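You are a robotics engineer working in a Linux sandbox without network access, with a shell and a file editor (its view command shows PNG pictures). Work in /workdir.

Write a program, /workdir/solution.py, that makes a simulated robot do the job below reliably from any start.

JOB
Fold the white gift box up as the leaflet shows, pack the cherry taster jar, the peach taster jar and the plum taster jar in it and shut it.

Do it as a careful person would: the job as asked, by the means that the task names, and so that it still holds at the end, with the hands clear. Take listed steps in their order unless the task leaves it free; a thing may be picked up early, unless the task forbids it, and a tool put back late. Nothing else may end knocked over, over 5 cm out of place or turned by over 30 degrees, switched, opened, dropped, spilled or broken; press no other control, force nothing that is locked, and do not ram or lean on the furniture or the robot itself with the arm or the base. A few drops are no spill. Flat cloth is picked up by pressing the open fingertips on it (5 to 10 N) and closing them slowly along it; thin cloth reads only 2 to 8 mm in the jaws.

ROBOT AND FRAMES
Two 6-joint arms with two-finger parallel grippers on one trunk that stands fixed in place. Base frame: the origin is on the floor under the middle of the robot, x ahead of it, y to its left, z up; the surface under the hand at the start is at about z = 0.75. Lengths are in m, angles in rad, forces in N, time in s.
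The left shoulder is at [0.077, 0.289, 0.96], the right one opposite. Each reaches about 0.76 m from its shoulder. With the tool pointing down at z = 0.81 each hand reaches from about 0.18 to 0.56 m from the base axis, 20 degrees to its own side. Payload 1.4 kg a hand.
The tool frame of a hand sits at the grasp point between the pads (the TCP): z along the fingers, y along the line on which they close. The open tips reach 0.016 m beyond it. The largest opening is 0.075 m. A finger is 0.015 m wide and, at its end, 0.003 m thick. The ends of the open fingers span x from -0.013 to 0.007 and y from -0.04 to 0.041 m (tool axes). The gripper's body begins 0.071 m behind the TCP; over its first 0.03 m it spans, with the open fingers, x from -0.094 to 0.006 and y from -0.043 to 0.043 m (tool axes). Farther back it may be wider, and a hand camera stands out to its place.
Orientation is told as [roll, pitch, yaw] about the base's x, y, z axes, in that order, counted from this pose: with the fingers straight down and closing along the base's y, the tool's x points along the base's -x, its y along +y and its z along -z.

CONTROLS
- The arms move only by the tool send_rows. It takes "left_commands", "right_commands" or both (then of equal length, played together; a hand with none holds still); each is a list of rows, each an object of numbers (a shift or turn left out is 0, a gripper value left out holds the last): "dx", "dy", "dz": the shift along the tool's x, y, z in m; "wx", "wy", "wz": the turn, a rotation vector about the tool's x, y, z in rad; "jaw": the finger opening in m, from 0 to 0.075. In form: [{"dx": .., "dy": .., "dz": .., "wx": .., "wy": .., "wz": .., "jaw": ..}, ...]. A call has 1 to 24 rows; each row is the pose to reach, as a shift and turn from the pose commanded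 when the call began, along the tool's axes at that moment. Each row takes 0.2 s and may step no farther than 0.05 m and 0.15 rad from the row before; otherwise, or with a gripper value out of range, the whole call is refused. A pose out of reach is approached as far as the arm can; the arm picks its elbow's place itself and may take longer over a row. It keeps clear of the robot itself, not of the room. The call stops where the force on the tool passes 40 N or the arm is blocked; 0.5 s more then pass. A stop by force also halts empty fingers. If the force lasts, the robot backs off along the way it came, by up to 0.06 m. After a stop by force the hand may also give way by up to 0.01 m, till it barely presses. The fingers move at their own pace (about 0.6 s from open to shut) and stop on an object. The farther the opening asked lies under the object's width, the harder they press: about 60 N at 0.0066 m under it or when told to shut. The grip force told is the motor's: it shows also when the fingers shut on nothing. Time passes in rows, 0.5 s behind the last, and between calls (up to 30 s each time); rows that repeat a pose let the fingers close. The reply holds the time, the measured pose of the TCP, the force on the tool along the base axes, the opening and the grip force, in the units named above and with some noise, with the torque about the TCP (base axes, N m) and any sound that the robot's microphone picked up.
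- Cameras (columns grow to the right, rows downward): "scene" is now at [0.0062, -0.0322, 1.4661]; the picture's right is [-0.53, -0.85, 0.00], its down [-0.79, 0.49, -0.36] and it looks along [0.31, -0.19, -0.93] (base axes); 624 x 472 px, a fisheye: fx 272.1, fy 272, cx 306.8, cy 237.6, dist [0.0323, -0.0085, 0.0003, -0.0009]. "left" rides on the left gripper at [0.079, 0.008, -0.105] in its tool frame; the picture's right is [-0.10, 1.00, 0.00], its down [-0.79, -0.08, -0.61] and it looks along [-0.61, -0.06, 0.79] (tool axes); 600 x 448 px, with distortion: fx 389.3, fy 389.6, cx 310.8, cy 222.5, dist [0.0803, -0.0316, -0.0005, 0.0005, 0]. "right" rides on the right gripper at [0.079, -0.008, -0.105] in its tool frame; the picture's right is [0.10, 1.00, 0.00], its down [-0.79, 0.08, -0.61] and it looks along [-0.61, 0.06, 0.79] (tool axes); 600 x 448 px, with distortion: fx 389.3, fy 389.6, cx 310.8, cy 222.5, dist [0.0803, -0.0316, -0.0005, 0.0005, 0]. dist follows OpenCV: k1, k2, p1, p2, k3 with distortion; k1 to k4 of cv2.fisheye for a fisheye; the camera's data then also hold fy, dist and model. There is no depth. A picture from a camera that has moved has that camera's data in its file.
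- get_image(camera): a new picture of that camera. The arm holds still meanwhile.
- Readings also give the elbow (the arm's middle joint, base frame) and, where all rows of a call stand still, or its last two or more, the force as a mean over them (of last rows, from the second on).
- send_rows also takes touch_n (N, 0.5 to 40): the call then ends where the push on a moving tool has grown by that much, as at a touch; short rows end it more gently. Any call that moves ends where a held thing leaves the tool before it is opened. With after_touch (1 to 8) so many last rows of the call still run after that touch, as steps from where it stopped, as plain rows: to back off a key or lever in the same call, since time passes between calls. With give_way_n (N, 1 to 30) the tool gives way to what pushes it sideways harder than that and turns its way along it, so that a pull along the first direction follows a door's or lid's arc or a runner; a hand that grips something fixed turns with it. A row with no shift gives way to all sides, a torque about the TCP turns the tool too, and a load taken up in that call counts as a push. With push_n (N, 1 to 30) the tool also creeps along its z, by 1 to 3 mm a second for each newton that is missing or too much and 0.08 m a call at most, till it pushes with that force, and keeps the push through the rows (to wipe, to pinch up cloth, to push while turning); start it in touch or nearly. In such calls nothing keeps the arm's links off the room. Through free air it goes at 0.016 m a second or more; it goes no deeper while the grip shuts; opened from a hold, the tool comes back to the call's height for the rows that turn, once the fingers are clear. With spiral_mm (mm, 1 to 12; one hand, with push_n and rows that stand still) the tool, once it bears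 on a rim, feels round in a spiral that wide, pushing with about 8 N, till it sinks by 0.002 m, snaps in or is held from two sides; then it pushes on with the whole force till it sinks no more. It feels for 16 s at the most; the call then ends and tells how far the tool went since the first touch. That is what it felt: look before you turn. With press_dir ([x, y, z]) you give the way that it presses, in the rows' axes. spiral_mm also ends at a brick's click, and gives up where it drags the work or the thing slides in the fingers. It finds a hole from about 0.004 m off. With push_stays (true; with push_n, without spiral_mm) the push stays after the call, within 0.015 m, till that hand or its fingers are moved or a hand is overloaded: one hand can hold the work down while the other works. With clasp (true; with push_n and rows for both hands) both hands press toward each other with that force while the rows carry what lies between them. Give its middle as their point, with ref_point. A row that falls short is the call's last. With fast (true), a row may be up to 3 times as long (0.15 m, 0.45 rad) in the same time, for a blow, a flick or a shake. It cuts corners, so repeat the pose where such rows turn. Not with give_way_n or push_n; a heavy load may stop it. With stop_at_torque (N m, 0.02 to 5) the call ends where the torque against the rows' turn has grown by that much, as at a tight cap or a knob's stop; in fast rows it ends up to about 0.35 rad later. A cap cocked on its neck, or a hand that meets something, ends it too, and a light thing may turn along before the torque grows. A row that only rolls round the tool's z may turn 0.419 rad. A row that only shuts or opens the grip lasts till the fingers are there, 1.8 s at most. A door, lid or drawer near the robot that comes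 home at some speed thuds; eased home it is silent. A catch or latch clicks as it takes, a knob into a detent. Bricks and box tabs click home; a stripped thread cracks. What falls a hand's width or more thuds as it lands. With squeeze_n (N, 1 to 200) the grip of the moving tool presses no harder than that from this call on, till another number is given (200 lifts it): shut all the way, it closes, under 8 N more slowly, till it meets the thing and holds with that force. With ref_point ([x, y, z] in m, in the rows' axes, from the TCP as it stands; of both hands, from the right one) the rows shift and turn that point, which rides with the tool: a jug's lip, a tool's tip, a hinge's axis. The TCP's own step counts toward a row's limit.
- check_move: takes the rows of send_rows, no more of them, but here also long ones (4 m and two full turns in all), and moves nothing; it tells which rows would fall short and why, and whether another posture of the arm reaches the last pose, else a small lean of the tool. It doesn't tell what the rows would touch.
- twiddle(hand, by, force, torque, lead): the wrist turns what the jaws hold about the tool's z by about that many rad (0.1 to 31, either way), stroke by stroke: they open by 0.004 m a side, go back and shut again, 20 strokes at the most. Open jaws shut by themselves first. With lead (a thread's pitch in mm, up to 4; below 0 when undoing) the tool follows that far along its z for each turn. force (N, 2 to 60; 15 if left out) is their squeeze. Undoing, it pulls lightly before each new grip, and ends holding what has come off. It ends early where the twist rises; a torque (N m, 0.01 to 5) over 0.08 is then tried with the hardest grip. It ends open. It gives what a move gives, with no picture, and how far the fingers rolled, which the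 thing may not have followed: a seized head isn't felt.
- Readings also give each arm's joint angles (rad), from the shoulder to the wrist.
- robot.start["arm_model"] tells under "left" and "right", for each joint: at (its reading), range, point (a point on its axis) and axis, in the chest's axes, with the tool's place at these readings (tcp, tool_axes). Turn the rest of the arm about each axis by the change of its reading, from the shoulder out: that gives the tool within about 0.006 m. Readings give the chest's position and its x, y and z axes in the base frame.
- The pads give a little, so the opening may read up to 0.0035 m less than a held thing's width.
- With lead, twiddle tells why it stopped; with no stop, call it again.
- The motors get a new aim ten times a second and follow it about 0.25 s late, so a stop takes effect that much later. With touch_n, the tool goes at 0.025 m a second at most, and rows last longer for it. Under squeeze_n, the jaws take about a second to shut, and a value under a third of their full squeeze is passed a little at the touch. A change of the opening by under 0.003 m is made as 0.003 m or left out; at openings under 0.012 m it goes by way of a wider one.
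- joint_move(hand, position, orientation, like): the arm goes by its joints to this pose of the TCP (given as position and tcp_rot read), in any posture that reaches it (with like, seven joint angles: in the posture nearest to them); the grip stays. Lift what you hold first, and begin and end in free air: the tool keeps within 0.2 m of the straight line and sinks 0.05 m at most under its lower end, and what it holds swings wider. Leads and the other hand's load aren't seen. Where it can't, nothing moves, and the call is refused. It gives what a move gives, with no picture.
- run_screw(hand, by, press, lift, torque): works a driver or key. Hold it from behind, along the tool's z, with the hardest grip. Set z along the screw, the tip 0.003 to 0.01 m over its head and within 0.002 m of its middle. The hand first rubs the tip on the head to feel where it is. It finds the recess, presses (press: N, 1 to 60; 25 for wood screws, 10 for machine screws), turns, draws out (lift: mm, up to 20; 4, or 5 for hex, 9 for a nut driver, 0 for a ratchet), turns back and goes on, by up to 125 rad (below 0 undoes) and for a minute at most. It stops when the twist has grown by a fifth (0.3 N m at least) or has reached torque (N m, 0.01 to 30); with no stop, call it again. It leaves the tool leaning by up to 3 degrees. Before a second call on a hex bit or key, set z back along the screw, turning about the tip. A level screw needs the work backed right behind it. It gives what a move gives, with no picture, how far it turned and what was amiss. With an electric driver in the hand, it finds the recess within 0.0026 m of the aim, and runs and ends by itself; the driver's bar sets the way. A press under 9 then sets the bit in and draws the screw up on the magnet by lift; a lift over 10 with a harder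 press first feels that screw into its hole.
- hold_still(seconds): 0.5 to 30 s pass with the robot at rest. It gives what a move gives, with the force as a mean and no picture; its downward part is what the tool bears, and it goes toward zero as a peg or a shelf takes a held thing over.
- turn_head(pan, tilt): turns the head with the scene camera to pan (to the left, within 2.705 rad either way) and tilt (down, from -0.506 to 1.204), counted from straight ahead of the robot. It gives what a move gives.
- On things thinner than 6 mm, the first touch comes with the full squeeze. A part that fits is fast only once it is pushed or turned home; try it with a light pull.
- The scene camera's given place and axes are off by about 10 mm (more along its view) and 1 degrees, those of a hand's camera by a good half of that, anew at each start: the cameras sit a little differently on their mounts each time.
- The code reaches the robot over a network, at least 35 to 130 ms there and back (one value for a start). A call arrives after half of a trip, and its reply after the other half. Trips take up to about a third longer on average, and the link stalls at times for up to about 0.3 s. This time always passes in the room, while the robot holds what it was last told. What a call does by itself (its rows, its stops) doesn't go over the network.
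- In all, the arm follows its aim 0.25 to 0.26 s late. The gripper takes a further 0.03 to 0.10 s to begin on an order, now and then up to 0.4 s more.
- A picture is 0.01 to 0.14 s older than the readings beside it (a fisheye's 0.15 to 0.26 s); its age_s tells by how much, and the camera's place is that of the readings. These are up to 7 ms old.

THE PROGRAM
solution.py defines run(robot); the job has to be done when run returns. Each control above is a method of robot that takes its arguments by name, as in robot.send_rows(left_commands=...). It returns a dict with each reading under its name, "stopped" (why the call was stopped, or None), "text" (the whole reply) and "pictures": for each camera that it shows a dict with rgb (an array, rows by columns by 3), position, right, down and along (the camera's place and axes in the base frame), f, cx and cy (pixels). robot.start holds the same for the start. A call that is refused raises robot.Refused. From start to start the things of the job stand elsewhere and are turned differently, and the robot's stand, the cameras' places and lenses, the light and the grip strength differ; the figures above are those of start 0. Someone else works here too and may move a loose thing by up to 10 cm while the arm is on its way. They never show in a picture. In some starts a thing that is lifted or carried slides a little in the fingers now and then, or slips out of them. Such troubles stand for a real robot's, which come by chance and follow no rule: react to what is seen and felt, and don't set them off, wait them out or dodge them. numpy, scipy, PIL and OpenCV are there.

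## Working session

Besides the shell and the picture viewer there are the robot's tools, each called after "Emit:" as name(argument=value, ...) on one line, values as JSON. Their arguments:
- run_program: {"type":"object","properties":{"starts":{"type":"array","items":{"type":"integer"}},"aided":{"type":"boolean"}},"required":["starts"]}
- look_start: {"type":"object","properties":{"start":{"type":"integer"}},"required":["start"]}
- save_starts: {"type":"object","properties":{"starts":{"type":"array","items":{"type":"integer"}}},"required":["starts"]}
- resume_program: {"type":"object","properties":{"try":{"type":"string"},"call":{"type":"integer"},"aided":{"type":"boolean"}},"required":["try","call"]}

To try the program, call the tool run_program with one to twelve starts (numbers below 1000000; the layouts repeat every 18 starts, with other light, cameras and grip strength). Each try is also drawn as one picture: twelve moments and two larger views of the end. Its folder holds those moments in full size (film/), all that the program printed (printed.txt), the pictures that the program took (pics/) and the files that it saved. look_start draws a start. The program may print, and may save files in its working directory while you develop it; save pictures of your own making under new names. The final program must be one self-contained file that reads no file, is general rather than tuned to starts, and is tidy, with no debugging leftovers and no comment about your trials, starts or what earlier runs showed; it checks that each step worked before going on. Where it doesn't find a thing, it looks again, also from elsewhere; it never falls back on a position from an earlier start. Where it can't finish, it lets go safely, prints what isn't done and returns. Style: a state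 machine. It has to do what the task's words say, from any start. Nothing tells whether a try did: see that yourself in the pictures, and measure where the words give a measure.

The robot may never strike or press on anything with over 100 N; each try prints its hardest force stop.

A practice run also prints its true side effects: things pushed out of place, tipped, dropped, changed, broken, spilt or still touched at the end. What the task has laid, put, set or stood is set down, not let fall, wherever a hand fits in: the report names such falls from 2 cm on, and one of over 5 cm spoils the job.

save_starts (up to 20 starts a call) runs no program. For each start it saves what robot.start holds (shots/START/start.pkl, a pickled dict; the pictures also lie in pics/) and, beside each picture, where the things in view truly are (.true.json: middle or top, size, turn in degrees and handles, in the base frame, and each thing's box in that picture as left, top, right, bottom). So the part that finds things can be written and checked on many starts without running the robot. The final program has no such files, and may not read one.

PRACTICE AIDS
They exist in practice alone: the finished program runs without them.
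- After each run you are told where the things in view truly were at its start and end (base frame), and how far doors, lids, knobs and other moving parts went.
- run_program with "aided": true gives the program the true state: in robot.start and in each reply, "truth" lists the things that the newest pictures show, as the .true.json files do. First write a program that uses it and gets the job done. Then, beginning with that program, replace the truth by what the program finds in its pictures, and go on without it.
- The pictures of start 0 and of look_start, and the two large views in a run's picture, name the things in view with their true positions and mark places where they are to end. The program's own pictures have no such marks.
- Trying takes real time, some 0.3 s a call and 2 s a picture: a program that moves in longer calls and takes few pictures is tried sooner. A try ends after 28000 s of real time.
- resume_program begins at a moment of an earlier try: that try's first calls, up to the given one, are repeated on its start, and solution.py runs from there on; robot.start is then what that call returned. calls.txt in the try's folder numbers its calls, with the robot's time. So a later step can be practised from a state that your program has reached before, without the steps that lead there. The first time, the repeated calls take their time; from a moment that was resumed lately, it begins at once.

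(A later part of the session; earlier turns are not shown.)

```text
truly, at the end (base frame, m): white gift box middle [0.33, 0.211, 0.751], turned -83.0 degrees; cherry taster jar middle [0.422, -0.318, 0.773], turned -15.0 degrees; white gift box inside top [0.334, 0.212, 0.753], turned -83.0 degrees; peach taster jar middle [0.443, -0.24, 0.773], turned -15.0 degrees; plum taster jar middle [0.464, -0.163, 0.773], turned -15.0 degrees; white gift box left inner wall middle [0.309, 0.401, 0.751], turned to -0.0 degrees (shut 90.0, open 0.0); white gift box left wall top middle [0.312, 0.368, 0.751], turned to -0.0 degrees (shut 90.0, open 0.0); white gift box left outer wall middle [0.316, 0.335, 0.751], turned to -0.0 degrees (shut 90.0, open 0.0); white gift box left front ear middle [0.238, 0.314, 0.751], turned to -0.0 degrees (shut 90.0, open 0.0); white gift box left back ear middle [0.398, 0.332, 0.751], turned to 0.0 degrees (shut 90.0, open 0.0); white gift box front wall middle [0.249, 0.202, 0.751], turned to 0.0 degrees (shut 90.0, open 0.0); white gift box left lid wing middle [0.48, 0.333, 0.751], turned to 0.0 degrees (shut 90.0, open 0.0); white gift box back wall middle [0.412, 0.221, 0.751], turned to -0.0 degrees (shut 90.0, open 0.0); taster jar tray middle [0.443, -0.24, 0.755], turned -15.0 degrees; white gift box lid middle [0.492, 0.23, 0.751], turned to -0.0 degrees (shut 90.0, open 0.0); white gift box right front ear middle [0.263, 0.091, 0.751], turned to -0.0 degrees (shut 90.0, open 0.0)
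truly, parts that move: white gift box front wall turns from 90 (shut) to 0 (open) degrees: 0 at the start, 0 to 0 on the way, 0 at the end; white gift box right front ear turns from 90 (shut) to 0 (open) degrees: -0 at the start, -0 to -0 on the way, -0 at the end; white gift box right outer wall turns from 90 (shut) to 0 (open) degrees: -0 at the start, -0 to -0 on the way, -0 at the end; white gift box right wall top turns from 90 (shut) to 0 (open) degrees: -0 at the start, -0 to -0 on the way, -0 at the end; white gift box back wall turns from 90 (shut) to 0 (open) degrees: -0 at the start, -0 to -0 on the way, -0 at the end; white gift box right back ear turns from 90 (shut) to 0 (open) degrees: 0 at the start, 0 to 0 on the way, 0 at the end; white gift box right inner wall turns from 90 (shut) to 0 (open) degrees: -0 at the start, -0 to -0 on the way, -0 at the end; white gift box left front ear turns from 90 (shut) to 0 (open) degrees: -0 at the start, -0 to -0 on the way, -0 at the end
 box(0.342 0.240 0.750 y-85 t0) [1.27, 0.61, 1.16] 9231 9265

start 6: the program ran to its end; ended at 6 s after 4 calls; force stops 0; side effects: none; picture: runs/072_start6/film.png
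truly, at the start (base frame, m): white gift box middle [0.406, 0.162, 0.751], turned -138.0 degrees; cherry taster jar middle [0.336, -0.274, 0.773], turned -104.0 degrees; white gift box inside top [0.408, 0.159, 0.753], turned -138.0 degrees; peach taster jar middle [0.414, -0.293, 0.773], turned -104.0 degrees; plum taster jar middle [0.491, -0.312, 0.773], turned -104.0 degrees; taster jar tray middle [0.414, -0.293, 0.755], turned -104.0 degrees; white gift box right inner wall middle [0.264, 0.034, 0.751], turned to -0.0 degrees (shut 90.0, open 0.0); white gift box right wall top middle [0.288, 0.056, 0.751], turned to -0.0 degrees (shut 90.0, open 0.0); white gift box right outer wall middle [0.314, 0.079, 0.751], turned to -0.0 degrees (shut 90.0, open 0.0); white gift box right front ear middle [0.268, 0.146, 0.751], turned to -0.0 degrees (shut 90.0, open 0.0); white gift box right back ear middle [0.376, 0.027, 0.751], turned to 0.0 degrees (shut 90.0, open 0.0); white gift box right lid wing middle [0.437, -0.029, 0.751], turned to 0.0 degrees (shut 90.0, open 0.0); white gift box front wall middle [0.351, 0.223, 0.751], turned to 0.0 degrees (shut 90.0, open 0.0); white gift box back wall middle [0.461, 0.101, 0.751], turned to -0.0 degrees (shut 90.0, open 0.0); white gift box lid middle [0.515, 0.041, 0.751], turned to -0.0 degrees (shut 90.0, open 0.0); white gift box left front ear middle [0.435, 0.297, 0.751], turned to -0.0 degrees (shut 90.0, open 0.0)
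truly, at the end (base frame, m): white gift box middle [0.406, 0.162, 0.751], turned -138.0 degrees; cherry taster jar middle [0.336, -0.274, 0.773], turned -104.0 degrees; white gift box inside top [0.408, 0.159, 0.753], turned -138.0 degrees; peach taster jar middle [0.414, -0.293, 0.773], turned -104.0 degrees; plum taster jar middle [0.491, -0.312, 0.773], turned -104.0 degrees; taster jar tray middle [0.414, -0.293, 0.755], turned -104.0 degrees; white gift box left front ear middle [0.435, 0.297, 0.751], turned to -0.0 degrees (shut 90.0, open 0.0); white gift box front wall middle [0.351, 0.223, 0.751], turned to 0.0 degrees (shut 90.0, open 0.0); white gift box right front ear middle [0.268, 0.146, 0.751], turned to -0.0 degrees (shut 90.0, open 0.0); white gift box left outer wall middle [0.498, 0.245, 0.751], turned to -0.0 degrees (shut 90.0, open 0.0); white gift box left wall top middle [0.523, 0.268, 0.751], turned to -0.0 degrees (shut 90.0, open 0.0); white gift box left inner wall middle [0.547, 0.29, 0.751], turned to -0.0 degrees (shut 90.0, open 0.0); white gift box right outer wall middle [0.314, 0.079, 0.751], turned to -0.0 degrees (shut 90.0, open 0.0); white gift box right wall top middle [0.288, 0.056, 0.751], turned to -0.0 degrees (shut 90.0, open 0.0)
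truly, parts that move: white gift box right inner wall turns from 90 (shut) to 0 (open) degrees: -0 at the start, -0 to -0 on the way, -0 at the end; white gift box right wall top turns from 90 (shut) to 0 (open) degrees: -0 at the start, -0 to -0 on the way, -0 at the end; white gift box right outer wall turns from 90 (shut) to 0 (open) degrees: -0 at the start, -0 to -0 on the way, -0 at the end; white gift box right front ear turns from 90 (shut) to 0 (open) degrees: -0 at the start, -0 to -0 on the way, -0 at the end; white gift box right back ear turns from 90 (shut) to 0 (open) degrees: 0 at the start, 0 to 0 on the way, 0 at the end; white gift box right lid wing turns from 90 (shut) to 0 (open) degrees: 0 at the start, 0 to 0 on the way, 0 at the end; white gift box front wall turns from 90 (shut) to 0 (open) degrees: 0 at the start, 0 to 0 on the way, 0 at the end; white gift box back wall turns from 90 (shut) to 0 (open) degrees: -0 at the start, -0 to -0 on the way, -0 at the end
 box(0.414 0.176 0.750 y-140 t0) [1.52, 0.61, 1.23] 9192 9230

start 7: the program ran to its end; ended at 6 s after 4 calls; force stops 0; side effects: none; picture: runs/072_start7/film.png
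truly, at the start (base frame, m): white gift box middle [0.417, 0.014, 0.751], turned -27.0 degrees; cherry taster jar middle [0.608, -0.286, 0.773], turned 62.0 degrees; white gift box inside top [0.419, 0.018, 0.753], turned -27.0 degrees; peach taster jar middle [0.537, -0.249, 0.773], turned 62.0 degrees; plum taster jar middle [0.466, -0.211, 0.773], turned 62.0 degrees; white gift box left wall top middle [0.277, 0.087, 0.751], turned to -0.0 degrees (shut 90.0, open 0.0); white gift box left outer wall middle [0.307, 0.071, 0.751], turned to -0.0 degrees (shut 90.0, open 0.0); white gift box left inner wall middle [0.248, 0.102, 0.751], turned to -0.0 degrees (shut 90.0, open 0.0); white gift box left front ear middle [0.28, -0.006, 0.751], turned to -0.0 degrees (shut 90.0, open 0.0); white gift box left back ear middle [0.354, 0.137, 0.751], turned to 0.0 degrees (shut 90.0, open 0.0); white gift box front wall middle [0.38, -0.058, 0.751], turned to 0.0 degrees (shut 90.0, open 0.0); white gift box back wall middle [0.455, 0.087, 0.751], turned to -0.0 degrees (shut 90.0, open 0.0); white gift box left lid wing middle [0.399, 0.207, 0.751], turned to 0.0 degrees (shut 90.0, open 0.0); white gift box lid middle [0.492, 0.159, 0.751], turned to -0.0 degrees (shut 90.0, open 0.0); white gift box right front ear middle [0.48, -0.109, 0.751], turned to -0.0 degrees (shut 90.0, open 0.0); white gift box right outer wall middle [0.528, -0.042, 0.751], turned to -0.0 degrees (shut 90.0, open 0.0)
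truly, at the end (base frame, m): white gift box middle [0.417, 0.014, 0.751], turned -27.0 degrees; cherry taster jar middle [0.608, -0.286, 0.773], turned 62.0 degrees; white gift box inside top [0.419, 0.018, 0.753], turned -27.0 degrees; peach taster jar middle [0.537, -0.249, 0.773], turned 62.0 degrees; plum taster jar middle [0.466, -0.211, 0.773], turned 62.0 degrees; white gift box left lid wing middle [0.399, 0.207, 0.751], turned to 0.0 degrees (shut 90.0, open 0.0); white gift box left back ear middle [0.354, 0.137, 0.751], turned to 0.0 degrees (shut 90.0, open 0.0); white gift box left inner wall middle [0.248, 0.102, 0.751], turned to -0.0 degrees (shut 90.0, open 0.0); taster jar tray middle [0.537, -0.249, 0.755], turned 62.0 degrees; white gift box tuck flap middle [0.527, 0.227, 0.751], turned to -0.0 degrees (shut 90.0, open 0.0); white gift box left wall top middle [0.277, 0.087, 0.751], turned to -0.0 degrees (shut 90.0, open 0.0); white gift box lid middle [0.492, 0.159, 0.751], turned to -0.0 degrees (shut 90.0, open 0.0); white gift box left outer wall middle [0.307, 0.071, 0.751], turned to -0.0 degrees (shut 90.0, open 0.0)
truly, parts that move: white gift box left wall top turns from 90 (shut) to 0 (open) degrees: -0 at the start, -0 to -0 on the way, -0 at the end; white gift box left outer wall turns from 90 (shut) to 0 (open) degrees: -0 at the start, -0 to -0 on the way, -0 at the end; white gift box left inner wall turns from 90 (shut) to 0 (open) degrees: -0 at the start, -0 to -0 on the way, -0 at the end; white gift box left front ear turns from 90 (shut) to 0 (open) degrees: -0 at the start, -0 to -0 on the way, -0 at the end; white gift box left back ear turns from 90 (shut) to 0 (open) degrees: 0 at the start, 0 to 0 on the way,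 0 at the end; white gift box front wall turns from 90 (shut) to 0 (open) degrees: 0 at the start, 0 to 0 on the way, 0 at the end; white gift box back wall turns from 90 (shut) to 0 (open) degrees: -0 at the start, -0 to -0 on the way, -0 at the end; white gift box left lid wing turns from 90 (shut) to 0 (open) degrees: 0 at the start, 0 to 0 on the way, 0 at the end
 box(0.430 0.016 0.750 y-27 t0) [1.08, 0.53, 1.18] 9144 9178

start 8: the program ran to its end; ended at 6 s after 4 calls; force stops 0; side effects: none; picture: runs/072_start8/film.png
truly, at the start (base frame, m): white gift box middle [0.363, 0.217, 0.751], turned -66.0 degrees; cherry taster jar middle [0.473, -0.068, 0.773], turned -140.0 degrees; white gift box inside top [0.367, 0.218, 0.753], turned -66.0 degrees; peach taster jar middle [0.524, -0.129, 0.773], turned -140.0 degrees; plum taster jar middle [0.575, -0.191, 0.773], turned -140.0 degrees; white gift box front wall middle [0.288, 0.184, 0.751], turned to 0.0 degrees (shut 90.0, open 0.0); white gift box right front ear middle [0.335, 0.081, 0.751], turned to -0.0 degrees (shut 90.0, open 0.0); white gift box right outer wall middle [0.413, 0.103, 0.751], turned to -0.0 degrees (shut 90.0, open 0.0); white gift box right wall top middle [0.427, 0.072, 0.751], turned to -0.0 degrees (shut 90.0, open 0.0); white gift box left front ear middle [0.244, 0.287, 0.751], turned to -0.0 degrees (shut 90.0, open 0.0); white gift box right inner wall middle [0.44, 0.042, 0.751], turned to -0.0 degrees (shut 90.0, open 0.0); white gift box back wall middle [0.438, 0.25, 0.751], turned to -0.0 degrees (shut 90.0, open 0.0); white gift box right back ear middle [0.482, 0.146, 0.751], turned to 0.0 degrees (shut 90.0, open 0.0); white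 gift box left outer wall middle [0.313, 0.33, 0.751], turned to -0.0 degrees (shut 90.0, open 0.0); white gift box left wall top middle [0.299, 0.361, 0.751], turned to -0.0 degrees (shut 90.0, open 0.0); white gift box left back ear middle [0.391, 0.352, 0.751], turned to 0.0 degrees (shut 90.0, open 0.0)
truly, at the end (base frame, m): white gift box middle [0.363, 0.217, 0.751], turned -66.0 degrees; cherry taster jar middle [0.473, -0.068, 0.773], turned -140.0 degrees; white gift box inside top [0.367, 0.218, 0.753], turned -66.0 degrees; peach taster jar middle [0.524, -0.129, 0.773], turned -140.0 degrees; plum taster jar middle [0.575, -0.191, 0.773], turned -140.0 degrees; white gift box left inner wall middle [0.286, 0.391, 0.751], turned to -0.0 degrees (shut 90.0, open 0.0); white gift box left wall top middle [0.299, 0.361, 0.751], turned to -0.0 degrees (shut 90.0, open 0.0); white gift box left outer wall middle [0.313, 0.33, 0.751], turned to -0.0 degrees (shut 90.0, open 0.0); white gift box left front ear middle [0.244, 0.287, 0.751], turned to -0.0 degrees (shut 90.0, open 0.0); white gift box left back ear middle [0.391, 0.352, 0.751], turned to 0.0 degrees (shut 90.0, open 0.0); white gift box left lid wing middle [0.47, 0.378, 0.751], turned to 0.0 degrees (shut 90.0, open 0.0); white gift box front wall middle [0.288, 0.184, 0.751], turned to 0.0 degrees (shut 90.0, open 0.0); gift box leaflet middle [0.565, 0.524, 0.883], turned -36.0 degrees; white gift box back wall middle [0.438, 0.25, 0.751], turned to -0.0 degrees (shut 90.0, open 0.0); white gift box lid middle [0.512, 0.282, 0.751], turned to -0.0 degrees (shut 90.0, open 0.0); white gift box tuck flap middle [0.582, 0.314, 0.751], turned to -0.0 degrees (shut 90.0, open 0.0)
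truly, parts that move: white gift box front wall turns from 90 (shut) to 0 (open) degrees: 0 at the start, 0 to 0 on the way, 0 at the end; white gift box right front ear turns from 90 (shut) to 0 (open) degrees: -0 at the start, -0 to -0 on the way, -0 at the end; white gift box right outer wall turns from 90 (shut) to 0 (open) degrees: -0 at the start, -0 to -0 on the way, -0 at the end; white gift box right wall top turns from 90 (shut) to 0 (open) degrees: -0 at the start, -0 to -0 on the way, -0 at the end; white gift box left front ear turns from 90 (shut) to 0 (open) degrees: -0 at the start, -0 to -0 on the way, -0 at the end; white gift box right inner wall turns from 90 (shut) to 0 (open) degrees: -0 at the start, -0 to -0 on the way, -0 at the end; white gift box back wall turns from 90 (shut) to 0 (open) degrees: -0 at the start, -0 to -0 on the way, -0 at the end; white gift box right back ear turns from 90 (shut) to 0 (open) degrees: 0 at the start, 0 to 0 on the way, 0 at the end
 box(0.374 0.236 0.750 y-67 t0) [1.14, 0.45, 1.09] 9231 9265

start 9: the program ran to its end; ended at 5 s after 4 calls; force stops 0; side effects: none; picture: runs/072_start9/film.png
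truly, at the start (base frame, m): white gift box middle [0.397, 0.162, 0.751], turned -102.0 degrees; cherry taster jar middle [0.484, -0.069, 0.773], turned -125.0 degrees; white gift box inside top [0.401, 0.161, 0.753], turned -102.0 degrees; peach taster jar middle [0.549, -0.116, 0.773], turned -125.0 degrees; plum taster jar middle [0.614, -0.162, 0.773], turned -125.0 degrees; white gift box front wall middle [0.317, 0.179, 0.751], turned to 0.0 degrees (shut 90.0, open 0.0); white gift box right front ear middle [0.295, 0.069, 0.751], turned to -0.0 degrees (shut 90.0, open 0.0); white gift box right outer wall middle [0.371, 0.041, 0.751], turned to -0.0 degrees (shut 90.0, open 0.0); white gift box right wall top middle [0.364, 0.008, 0.751], turned to -0.0 degrees (shut 90.0, open 0.0); white gift box left front ear middle [0.341, 0.289, 0.751], turned to -0.0 degrees (shut 90.0, open 0.0); white gift box back wall middle [0.477, 0.145, 0.751], turned to -0.0 degrees (shut 90.0, open 0.0); white gift box right inner wall middle [0.358, -0.025, 0.751], turned to -0.0 degrees (shut 90.0, open 0.0); white gift box right back ear middle [0.453, 0.036, 0.751], turned to 0.0 degrees (shut 90.0, open 0.0); white gift box left outer wall middle [0.422, 0.284, 0.751], turned to -0.0 degrees (shut 90.0, open 0.0); white gift box left wall top middle [0.429, 0.317, 0.751], turned to -0.0 degrees (shut 90.0, open 0.0); white gift box left back ear middle [0.499, 0.256, 0.751], turned to 0.0 degrees (shut 90.0, open 0.0)
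truly, at the end (base frame, m): white gift box middle [0.397, 0.162, 0.751], turned -102.0 degrees; cherry taster jar middle [0.484, -0.069, 0.773], turned -125.0 degrees; white gift box inside top [0.401, 0.161, 0.753], turned -102.0 degrees; peach taster jar middle [0.549, -0.116, 0.773], turned -125.0 degrees; plum taster jar middle [0.614, -0.162, 0.773], turned -125.0 degrees; white gift box left front ear middle [0.341, 0.289, 0.751], turned to -0.0 degrees (shut 90.0, open 0.0); white gift box left inner wall middle [0.436, 0.349, 0.751], turned to -0.0 degrees (shut 90.0, open 0.0); white gift box left wall top middle [0.429, 0.317, 0.751], turned to -0.0 degrees (shut 90.0, open 0.0); white gift box left outer wall middle [0.422, 0.284, 0.751], turned to -0.0 degrees (shut 90.0, open 0.0); white gift box front wall middle [0.317, 0.179, 0.751], turned to 0.0 degrees (shut 90.0, open 0.0); white gift box left back ear middle [0.499, 0.256, 0.751], turned to 0.0 degrees (shut 90.0, open 0.0); gift box leaflet middle [0.654, 0.417, 0.883], turned -41.0 degrees; white gift box back wall middle [0.477, 0.145, 0.751], turned to -0.0 degrees (shut 90.0, open 0.0); white gift box right front ear middle [0.295, 0.069, 0.751], turned to -0.0 degrees (shut 90.0, open 0.0)
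truly, parts that move: white gift box front wall turns from 90 (shut) to 0 (open) degrees: 0 at the start, 0 to 0 on the way, 0 at the end; white gift box right front ear turns from 90 (shut) to 0 (open) degrees: -0 at the start, -0 to -0 on the way, -0 at the end; white gift box right outer wall turns from 90 (shut) to 0 (open) degrees: -0 at the start, -0 to -0 on the way, -0 at the end; white gift box right wall top turns from 90 (shut) to 0 (open) degrees: -0 at the start, -0 to -0 on the way, -0 at the end; white gift box left front ear turns from 90 (shut) to 0 (open) degrees: -0 at the start, -0 to -0 on the way, -0 at the end; white gift box back wall turns from 90 (shut) to 0 (open) degrees: -0 at the start, -0 to -0 on the way, -0 at the end; white gift box right inner wall turns from 90 (shut) to 0 (open) degrees: -0 at the start, -0 to -0 on the way, -0 at the end; white gift box right back ear turns from 90 (shut) to 0 (open) degrees: 0 at the start, 0 to 0 on the way, 0 at the end
 box(0.382 0.148 0.750 y-102 t0) [1.24, 0.4, 1.05] 9230 9262

start 10: the program ran to its end; ended at 5 s after 4 calls; force stops 0; side effects: none; picture: runs/072_start10/film.png
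truly, at the start (base frame, m): white gift box middle [0.359, 0.254, 0.751], turned -78.0 degrees; cherry taster jar middle [0.501, -0.021, 0.773], turned -172.0 degrees; white gift box inside top [0.363, 0.255, 0.753], turned -78.0 degrees; peach taster jar middle [0.513, -0.1, 0.773], turned -172.0 degrees; plum taster jar middle [0.525, -0.179, 0.773], turned -172.0 degrees; white gift box front wall middle [0.279, 0.237, 0.751], turned to 0.0 degrees (shut 90.0, open 0.0); white gift box right front ear middle [0.303, 0.128, 0.751], turned to -0.0 degrees (shut 90.0, open 0.0); white gift box right outer wall middle [0.384, 0.133, 0.751], turned to -0.0 degrees (shut 90.0, open 0.0); white gift box right wall top middle [0.391, 0.1, 0.751], turned to -0.0 degrees (shut 90.0, open 0.0); white gift box back wall middle [0.439, 0.271, 0.751], turned to -0.0 degrees (shut 90.0, open 0.0); white gift box right back ear middle [0.461, 0.161, 0.751], turned to 0.0 degrees (shut 90.0, open 0.0); white gift box right inner wall middle [0.398, 0.068, 0.751], turned to -0.0 degrees (shut 90.0, open 0.0); white gift box left front ear middle [0.257, 0.348, 0.751], turned to -0.0 degrees (shut 90.0, open 0.0); white gift box left outer wall middle [0.333, 0.376, 0.751], turned to -0.0 degrees (shut 90.0, open 0.0); white gift box left back ear middle [0.415, 0.381, 0.751], turned to 0.0 degrees (shut 90.0, open 0.0); white gift box lid middle [0.518, 0.288, 0.751], turned to -0.0 degrees (shut 90.0, open 0.0)
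truly, at the end (base frame, m): white gift box middle [0.359, 0.254, 0.751], turned -78.0 degrees; cherry taster jar middle [0.501, -0.021, 0.773], turned -172.0 degrees; white gift box inside top [0.363, 0.255, 0.753], turned -78.0 degrees; peach taster jar middle [0.513, -0.1, 0.773], turned -172.0 degrees; plum taster jar middle [0.525, -0.179, 0.773], turned -172.0 degrees; white gift box left inner wall middle [0.32, 0.441, 0.751], turned to -0.0 degrees (shut 90.0, open 0.0); white gift box left wall top middle [0.326, 0.409, 0.751], turned to -0.0 degrees (shut 90.0, open 0.0); white gift box left front ear middle [0.257, 0.348, 0.751], turned to -0.0 degrees (shut 90.0, open 0.0); white gift box left outer wall middle [0.333, 0.376, 0.751], turned to -0.0 degrees (shut 90.0, open 0.0); white gift box left back ear middle [0.415, 0.381, 0.751], turned to 0.0 degrees (shut 90.0, open 0.0); white gift box front wall middle [0.279, 0.237, 0.751], turned to 0.0 degrees (shut 90.0, open 0.0); white gift box back wall middle [0.439, 0.271, 0.751], turned to -0.0 degrees (shut 90.0, open 0.0); white gift box left lid wing middle [0.496, 0.39, 0.751], turned to 0.0 degrees (shut 90.0, open 0.0); white gift box lid middle [0.518, 0.288, 0.751], turned to -0.0 degrees (shut 90.0, open 0.0); white gift box right front ear middle [0.303, 0.128, 0.751], turned to -0.0 degrees (shut 90.0, open 0.0); white gift box right outer wall middle [0.384, 0.133, 0.751], turned to -0.0 degrees (shut 90.0, open 0.0)
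truly, parts that move: white gift box front wall turns from 90 (shut) to 0 (open) degrees: 0 at the start, 0 to 0 on the way, 0 at the end; white gift box right front ear turns from 90 (shut) to 0 (open) degrees: -0 at the start, -0 to -0 on the way, -0 at the end; white gift box right outer wall turns from 90 (shut) to 0 (open) degrees: -0 at the start, -0 to -0 on the way, -0 at the end; white gift box right wall top turns from 90 (shut) to 0 (open) degrees: -0 at the start, -0 to -0 on the way, -0 at the end; white gift box back wall turns from 90 (shut) to 0 (open) degrees: -0 at the start, -0 to -0 on the way, -0 at the end; white gift box right back ear turns from 90 (shut) to 0 (open) degrees: 0 at the start, 0 to 0 on the way, 0 at the end; white gift box right inner wall turns from 90 (shut) to 0 (open) degrees: -0 at the start, -0 to -0 on the way, -0 at the end; white gift box left front ear turns from 90 (shut) to 0 (open) degrees: -0 at the start, -0 to -0 on the way, -0 at the end
 box(0.378 0.268 0.750 y-77 t0) [1.24, 0.62, 0.84] 9144 9181

start 11: the program ran to its end; ended at 6 s after 4 calls; force stops 0; side effects: none; picture: runs/072_start11/film.png
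truly, at the start (base frame, m): white gift box middle [0.34, 0.17, 0.751], turned -64.0 degrees; cherry taster jar middle [0.503, -0.14, 0.773], turned 85.0 degrees; white gift box inside top [0.344, 0.171, 0.753], turned -64.0 degrees; peach taster jar middle [0.423, -0.134, 0.773], turned 85.0 degrees; plum taster jar middle [0.344, -0.127, 0.773], turned 85.0 degrees; white gift box front wall middle [0.267, 0.134, 0.751], turned to 0.0 degrees (shut 90.0, open 0.0); taster jar tray middle [0.423, -0.134, 0.755], turned 85.0 degrees; white gift box right front ear middle [0.317, 0.033, 0.751], turned to -0.0 degrees (shut 90.0, open 0.0); white gift box right outer wall middle [0.395, 0.058, 0.751], turned to -0.0 degrees (shut 90.0, open 0.0); white gift box left front ear middle [0.218, 0.235, 0.751], turned to -0.0 degrees (shut 90.0, open 0.0); white gift box back wall middle [0.414, 0.206, 0.751], turned to -0.0 degrees (shut 90.0, open 0.0); white gift box right inner wall middle [0.424, -0.002, 0.751], turned to -0.0 degrees (shut 90.0, open 0.0); white gift box left outer wall middle [0.286, 0.281, 0.751], turned to -0.0 degrees (shut 90.0, open 0.0); white gift box right wall top middle [0.41, 0.028, 0.751], turned to -0.0 degrees (shut 90.0, open 0.0); white gift box right back ear middle [0.462, 0.104, 0.751], turned to 0.0 degrees (shut 90.0, open 0.0); white gift box left wall top middle [0.271, 0.311, 0.751], turned to -0.0 degrees (shut 90.0, open 0.0)
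truly, at the end (base frame, m): white gift box middle [0.34, 0.17, 0.751], turned -64.0 degrees; cherry taster jar middle [0.503, -0.14, 0.773], turned 85.0 degrees; white gift box inside top [0.344, 0.171, 0.753], turned -64.0 degrees; peach taster jar middle [0.423, -0.134, 0.773], turned 85.0 degrees; plum taster jar middle [0.344, -0.127, 0.773], turned 85.0 degrees; white gift box left inner wall middle [0.256, 0.341, 0.751], turned to -0.0 degrees (shut 90.0, open 0.0); white gift box left wall top middle [0.271, 0.311, 0.751], turned to -0.0 degrees (shut 90.0, open 0.0); white gift box left outer wall middle [0.286, 0.281, 0.751], turned to -0.0 degrees (shut 90.0, open 0.0); white gift box left back ear middle [0.363, 0.306, 0.751], turned to 0.0 degrees (shut 90.0, open 0.0); white gift box left front ear middle [0.218, 0.235, 0.751], turned to -0.0 degrees (shut 90.0, open 0.0); white gift box left lid wing middle [0.44, 0.335, 0.751], turned to 0.0 degrees (shut 90.0, open 0.0); white gift box back wall middle [0.414, 0.206, 0.751], turned to -0.0 degrees (shut 90.0, open 0.0); white gift box front wall middle [0.267, 0.134, 0.751], turned to 0.0 degrees (shut 90.0, open 0.0); white gift box lid middle [0.486, 0.241, 0.751], turned to -0.0 degrees (shut 90.0, open 0.0); white gift box tuck flap middle [0.555, 0.275, 0.751], turned to -0.0 degrees (shut 90.0, open 0.0); taster jar tray middle [0.423, -0.134, 0.755], turned 85.0 degrees
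truly, parts that move: white gift box front wall turns from 90 (shut) to 0 (open) degrees: 0 at the start, 0 to 0 on the way, 0 at the end; white gift box right front ear turns from 90 (shut) to 0 (open) degrees: -0 at the start, -0 to -0 on the way, -0 at the end; white gift box right outer wall turns from 90 (shut) to 0 (open) degrees: -0 at the start, -0 to -0 on the way, -0 at the end; white gift box left front ear turns from 90 (shut) to 0 (open) degrees: -0 at the start, -0 to -0 on the way, -0 at the end; white gift box back wall turns from 90 (shut) to 0 (open) degrees: -0 at the start, -0 to -0 on the way, -0 at the end; white gift box right inner wall turns from 90 (shut) to 0 (open) degrees: -0 at the start, -0 to -0 on the way, -0 at the end; white gift box left outer wall turns from 90 (shut) to 0 (open) degrees: -0 at the start, -0 to -0 on the way, -0 at the end; white gift box right wall top turns from 90 (shut) to 0 (open) degrees: -0 at the start, -0 to -0 on the way, -0 at the end
 box(0.346 0.168 0.750 y-65 t0) [1.07, 0.46, 1.2] 9186 9223
```

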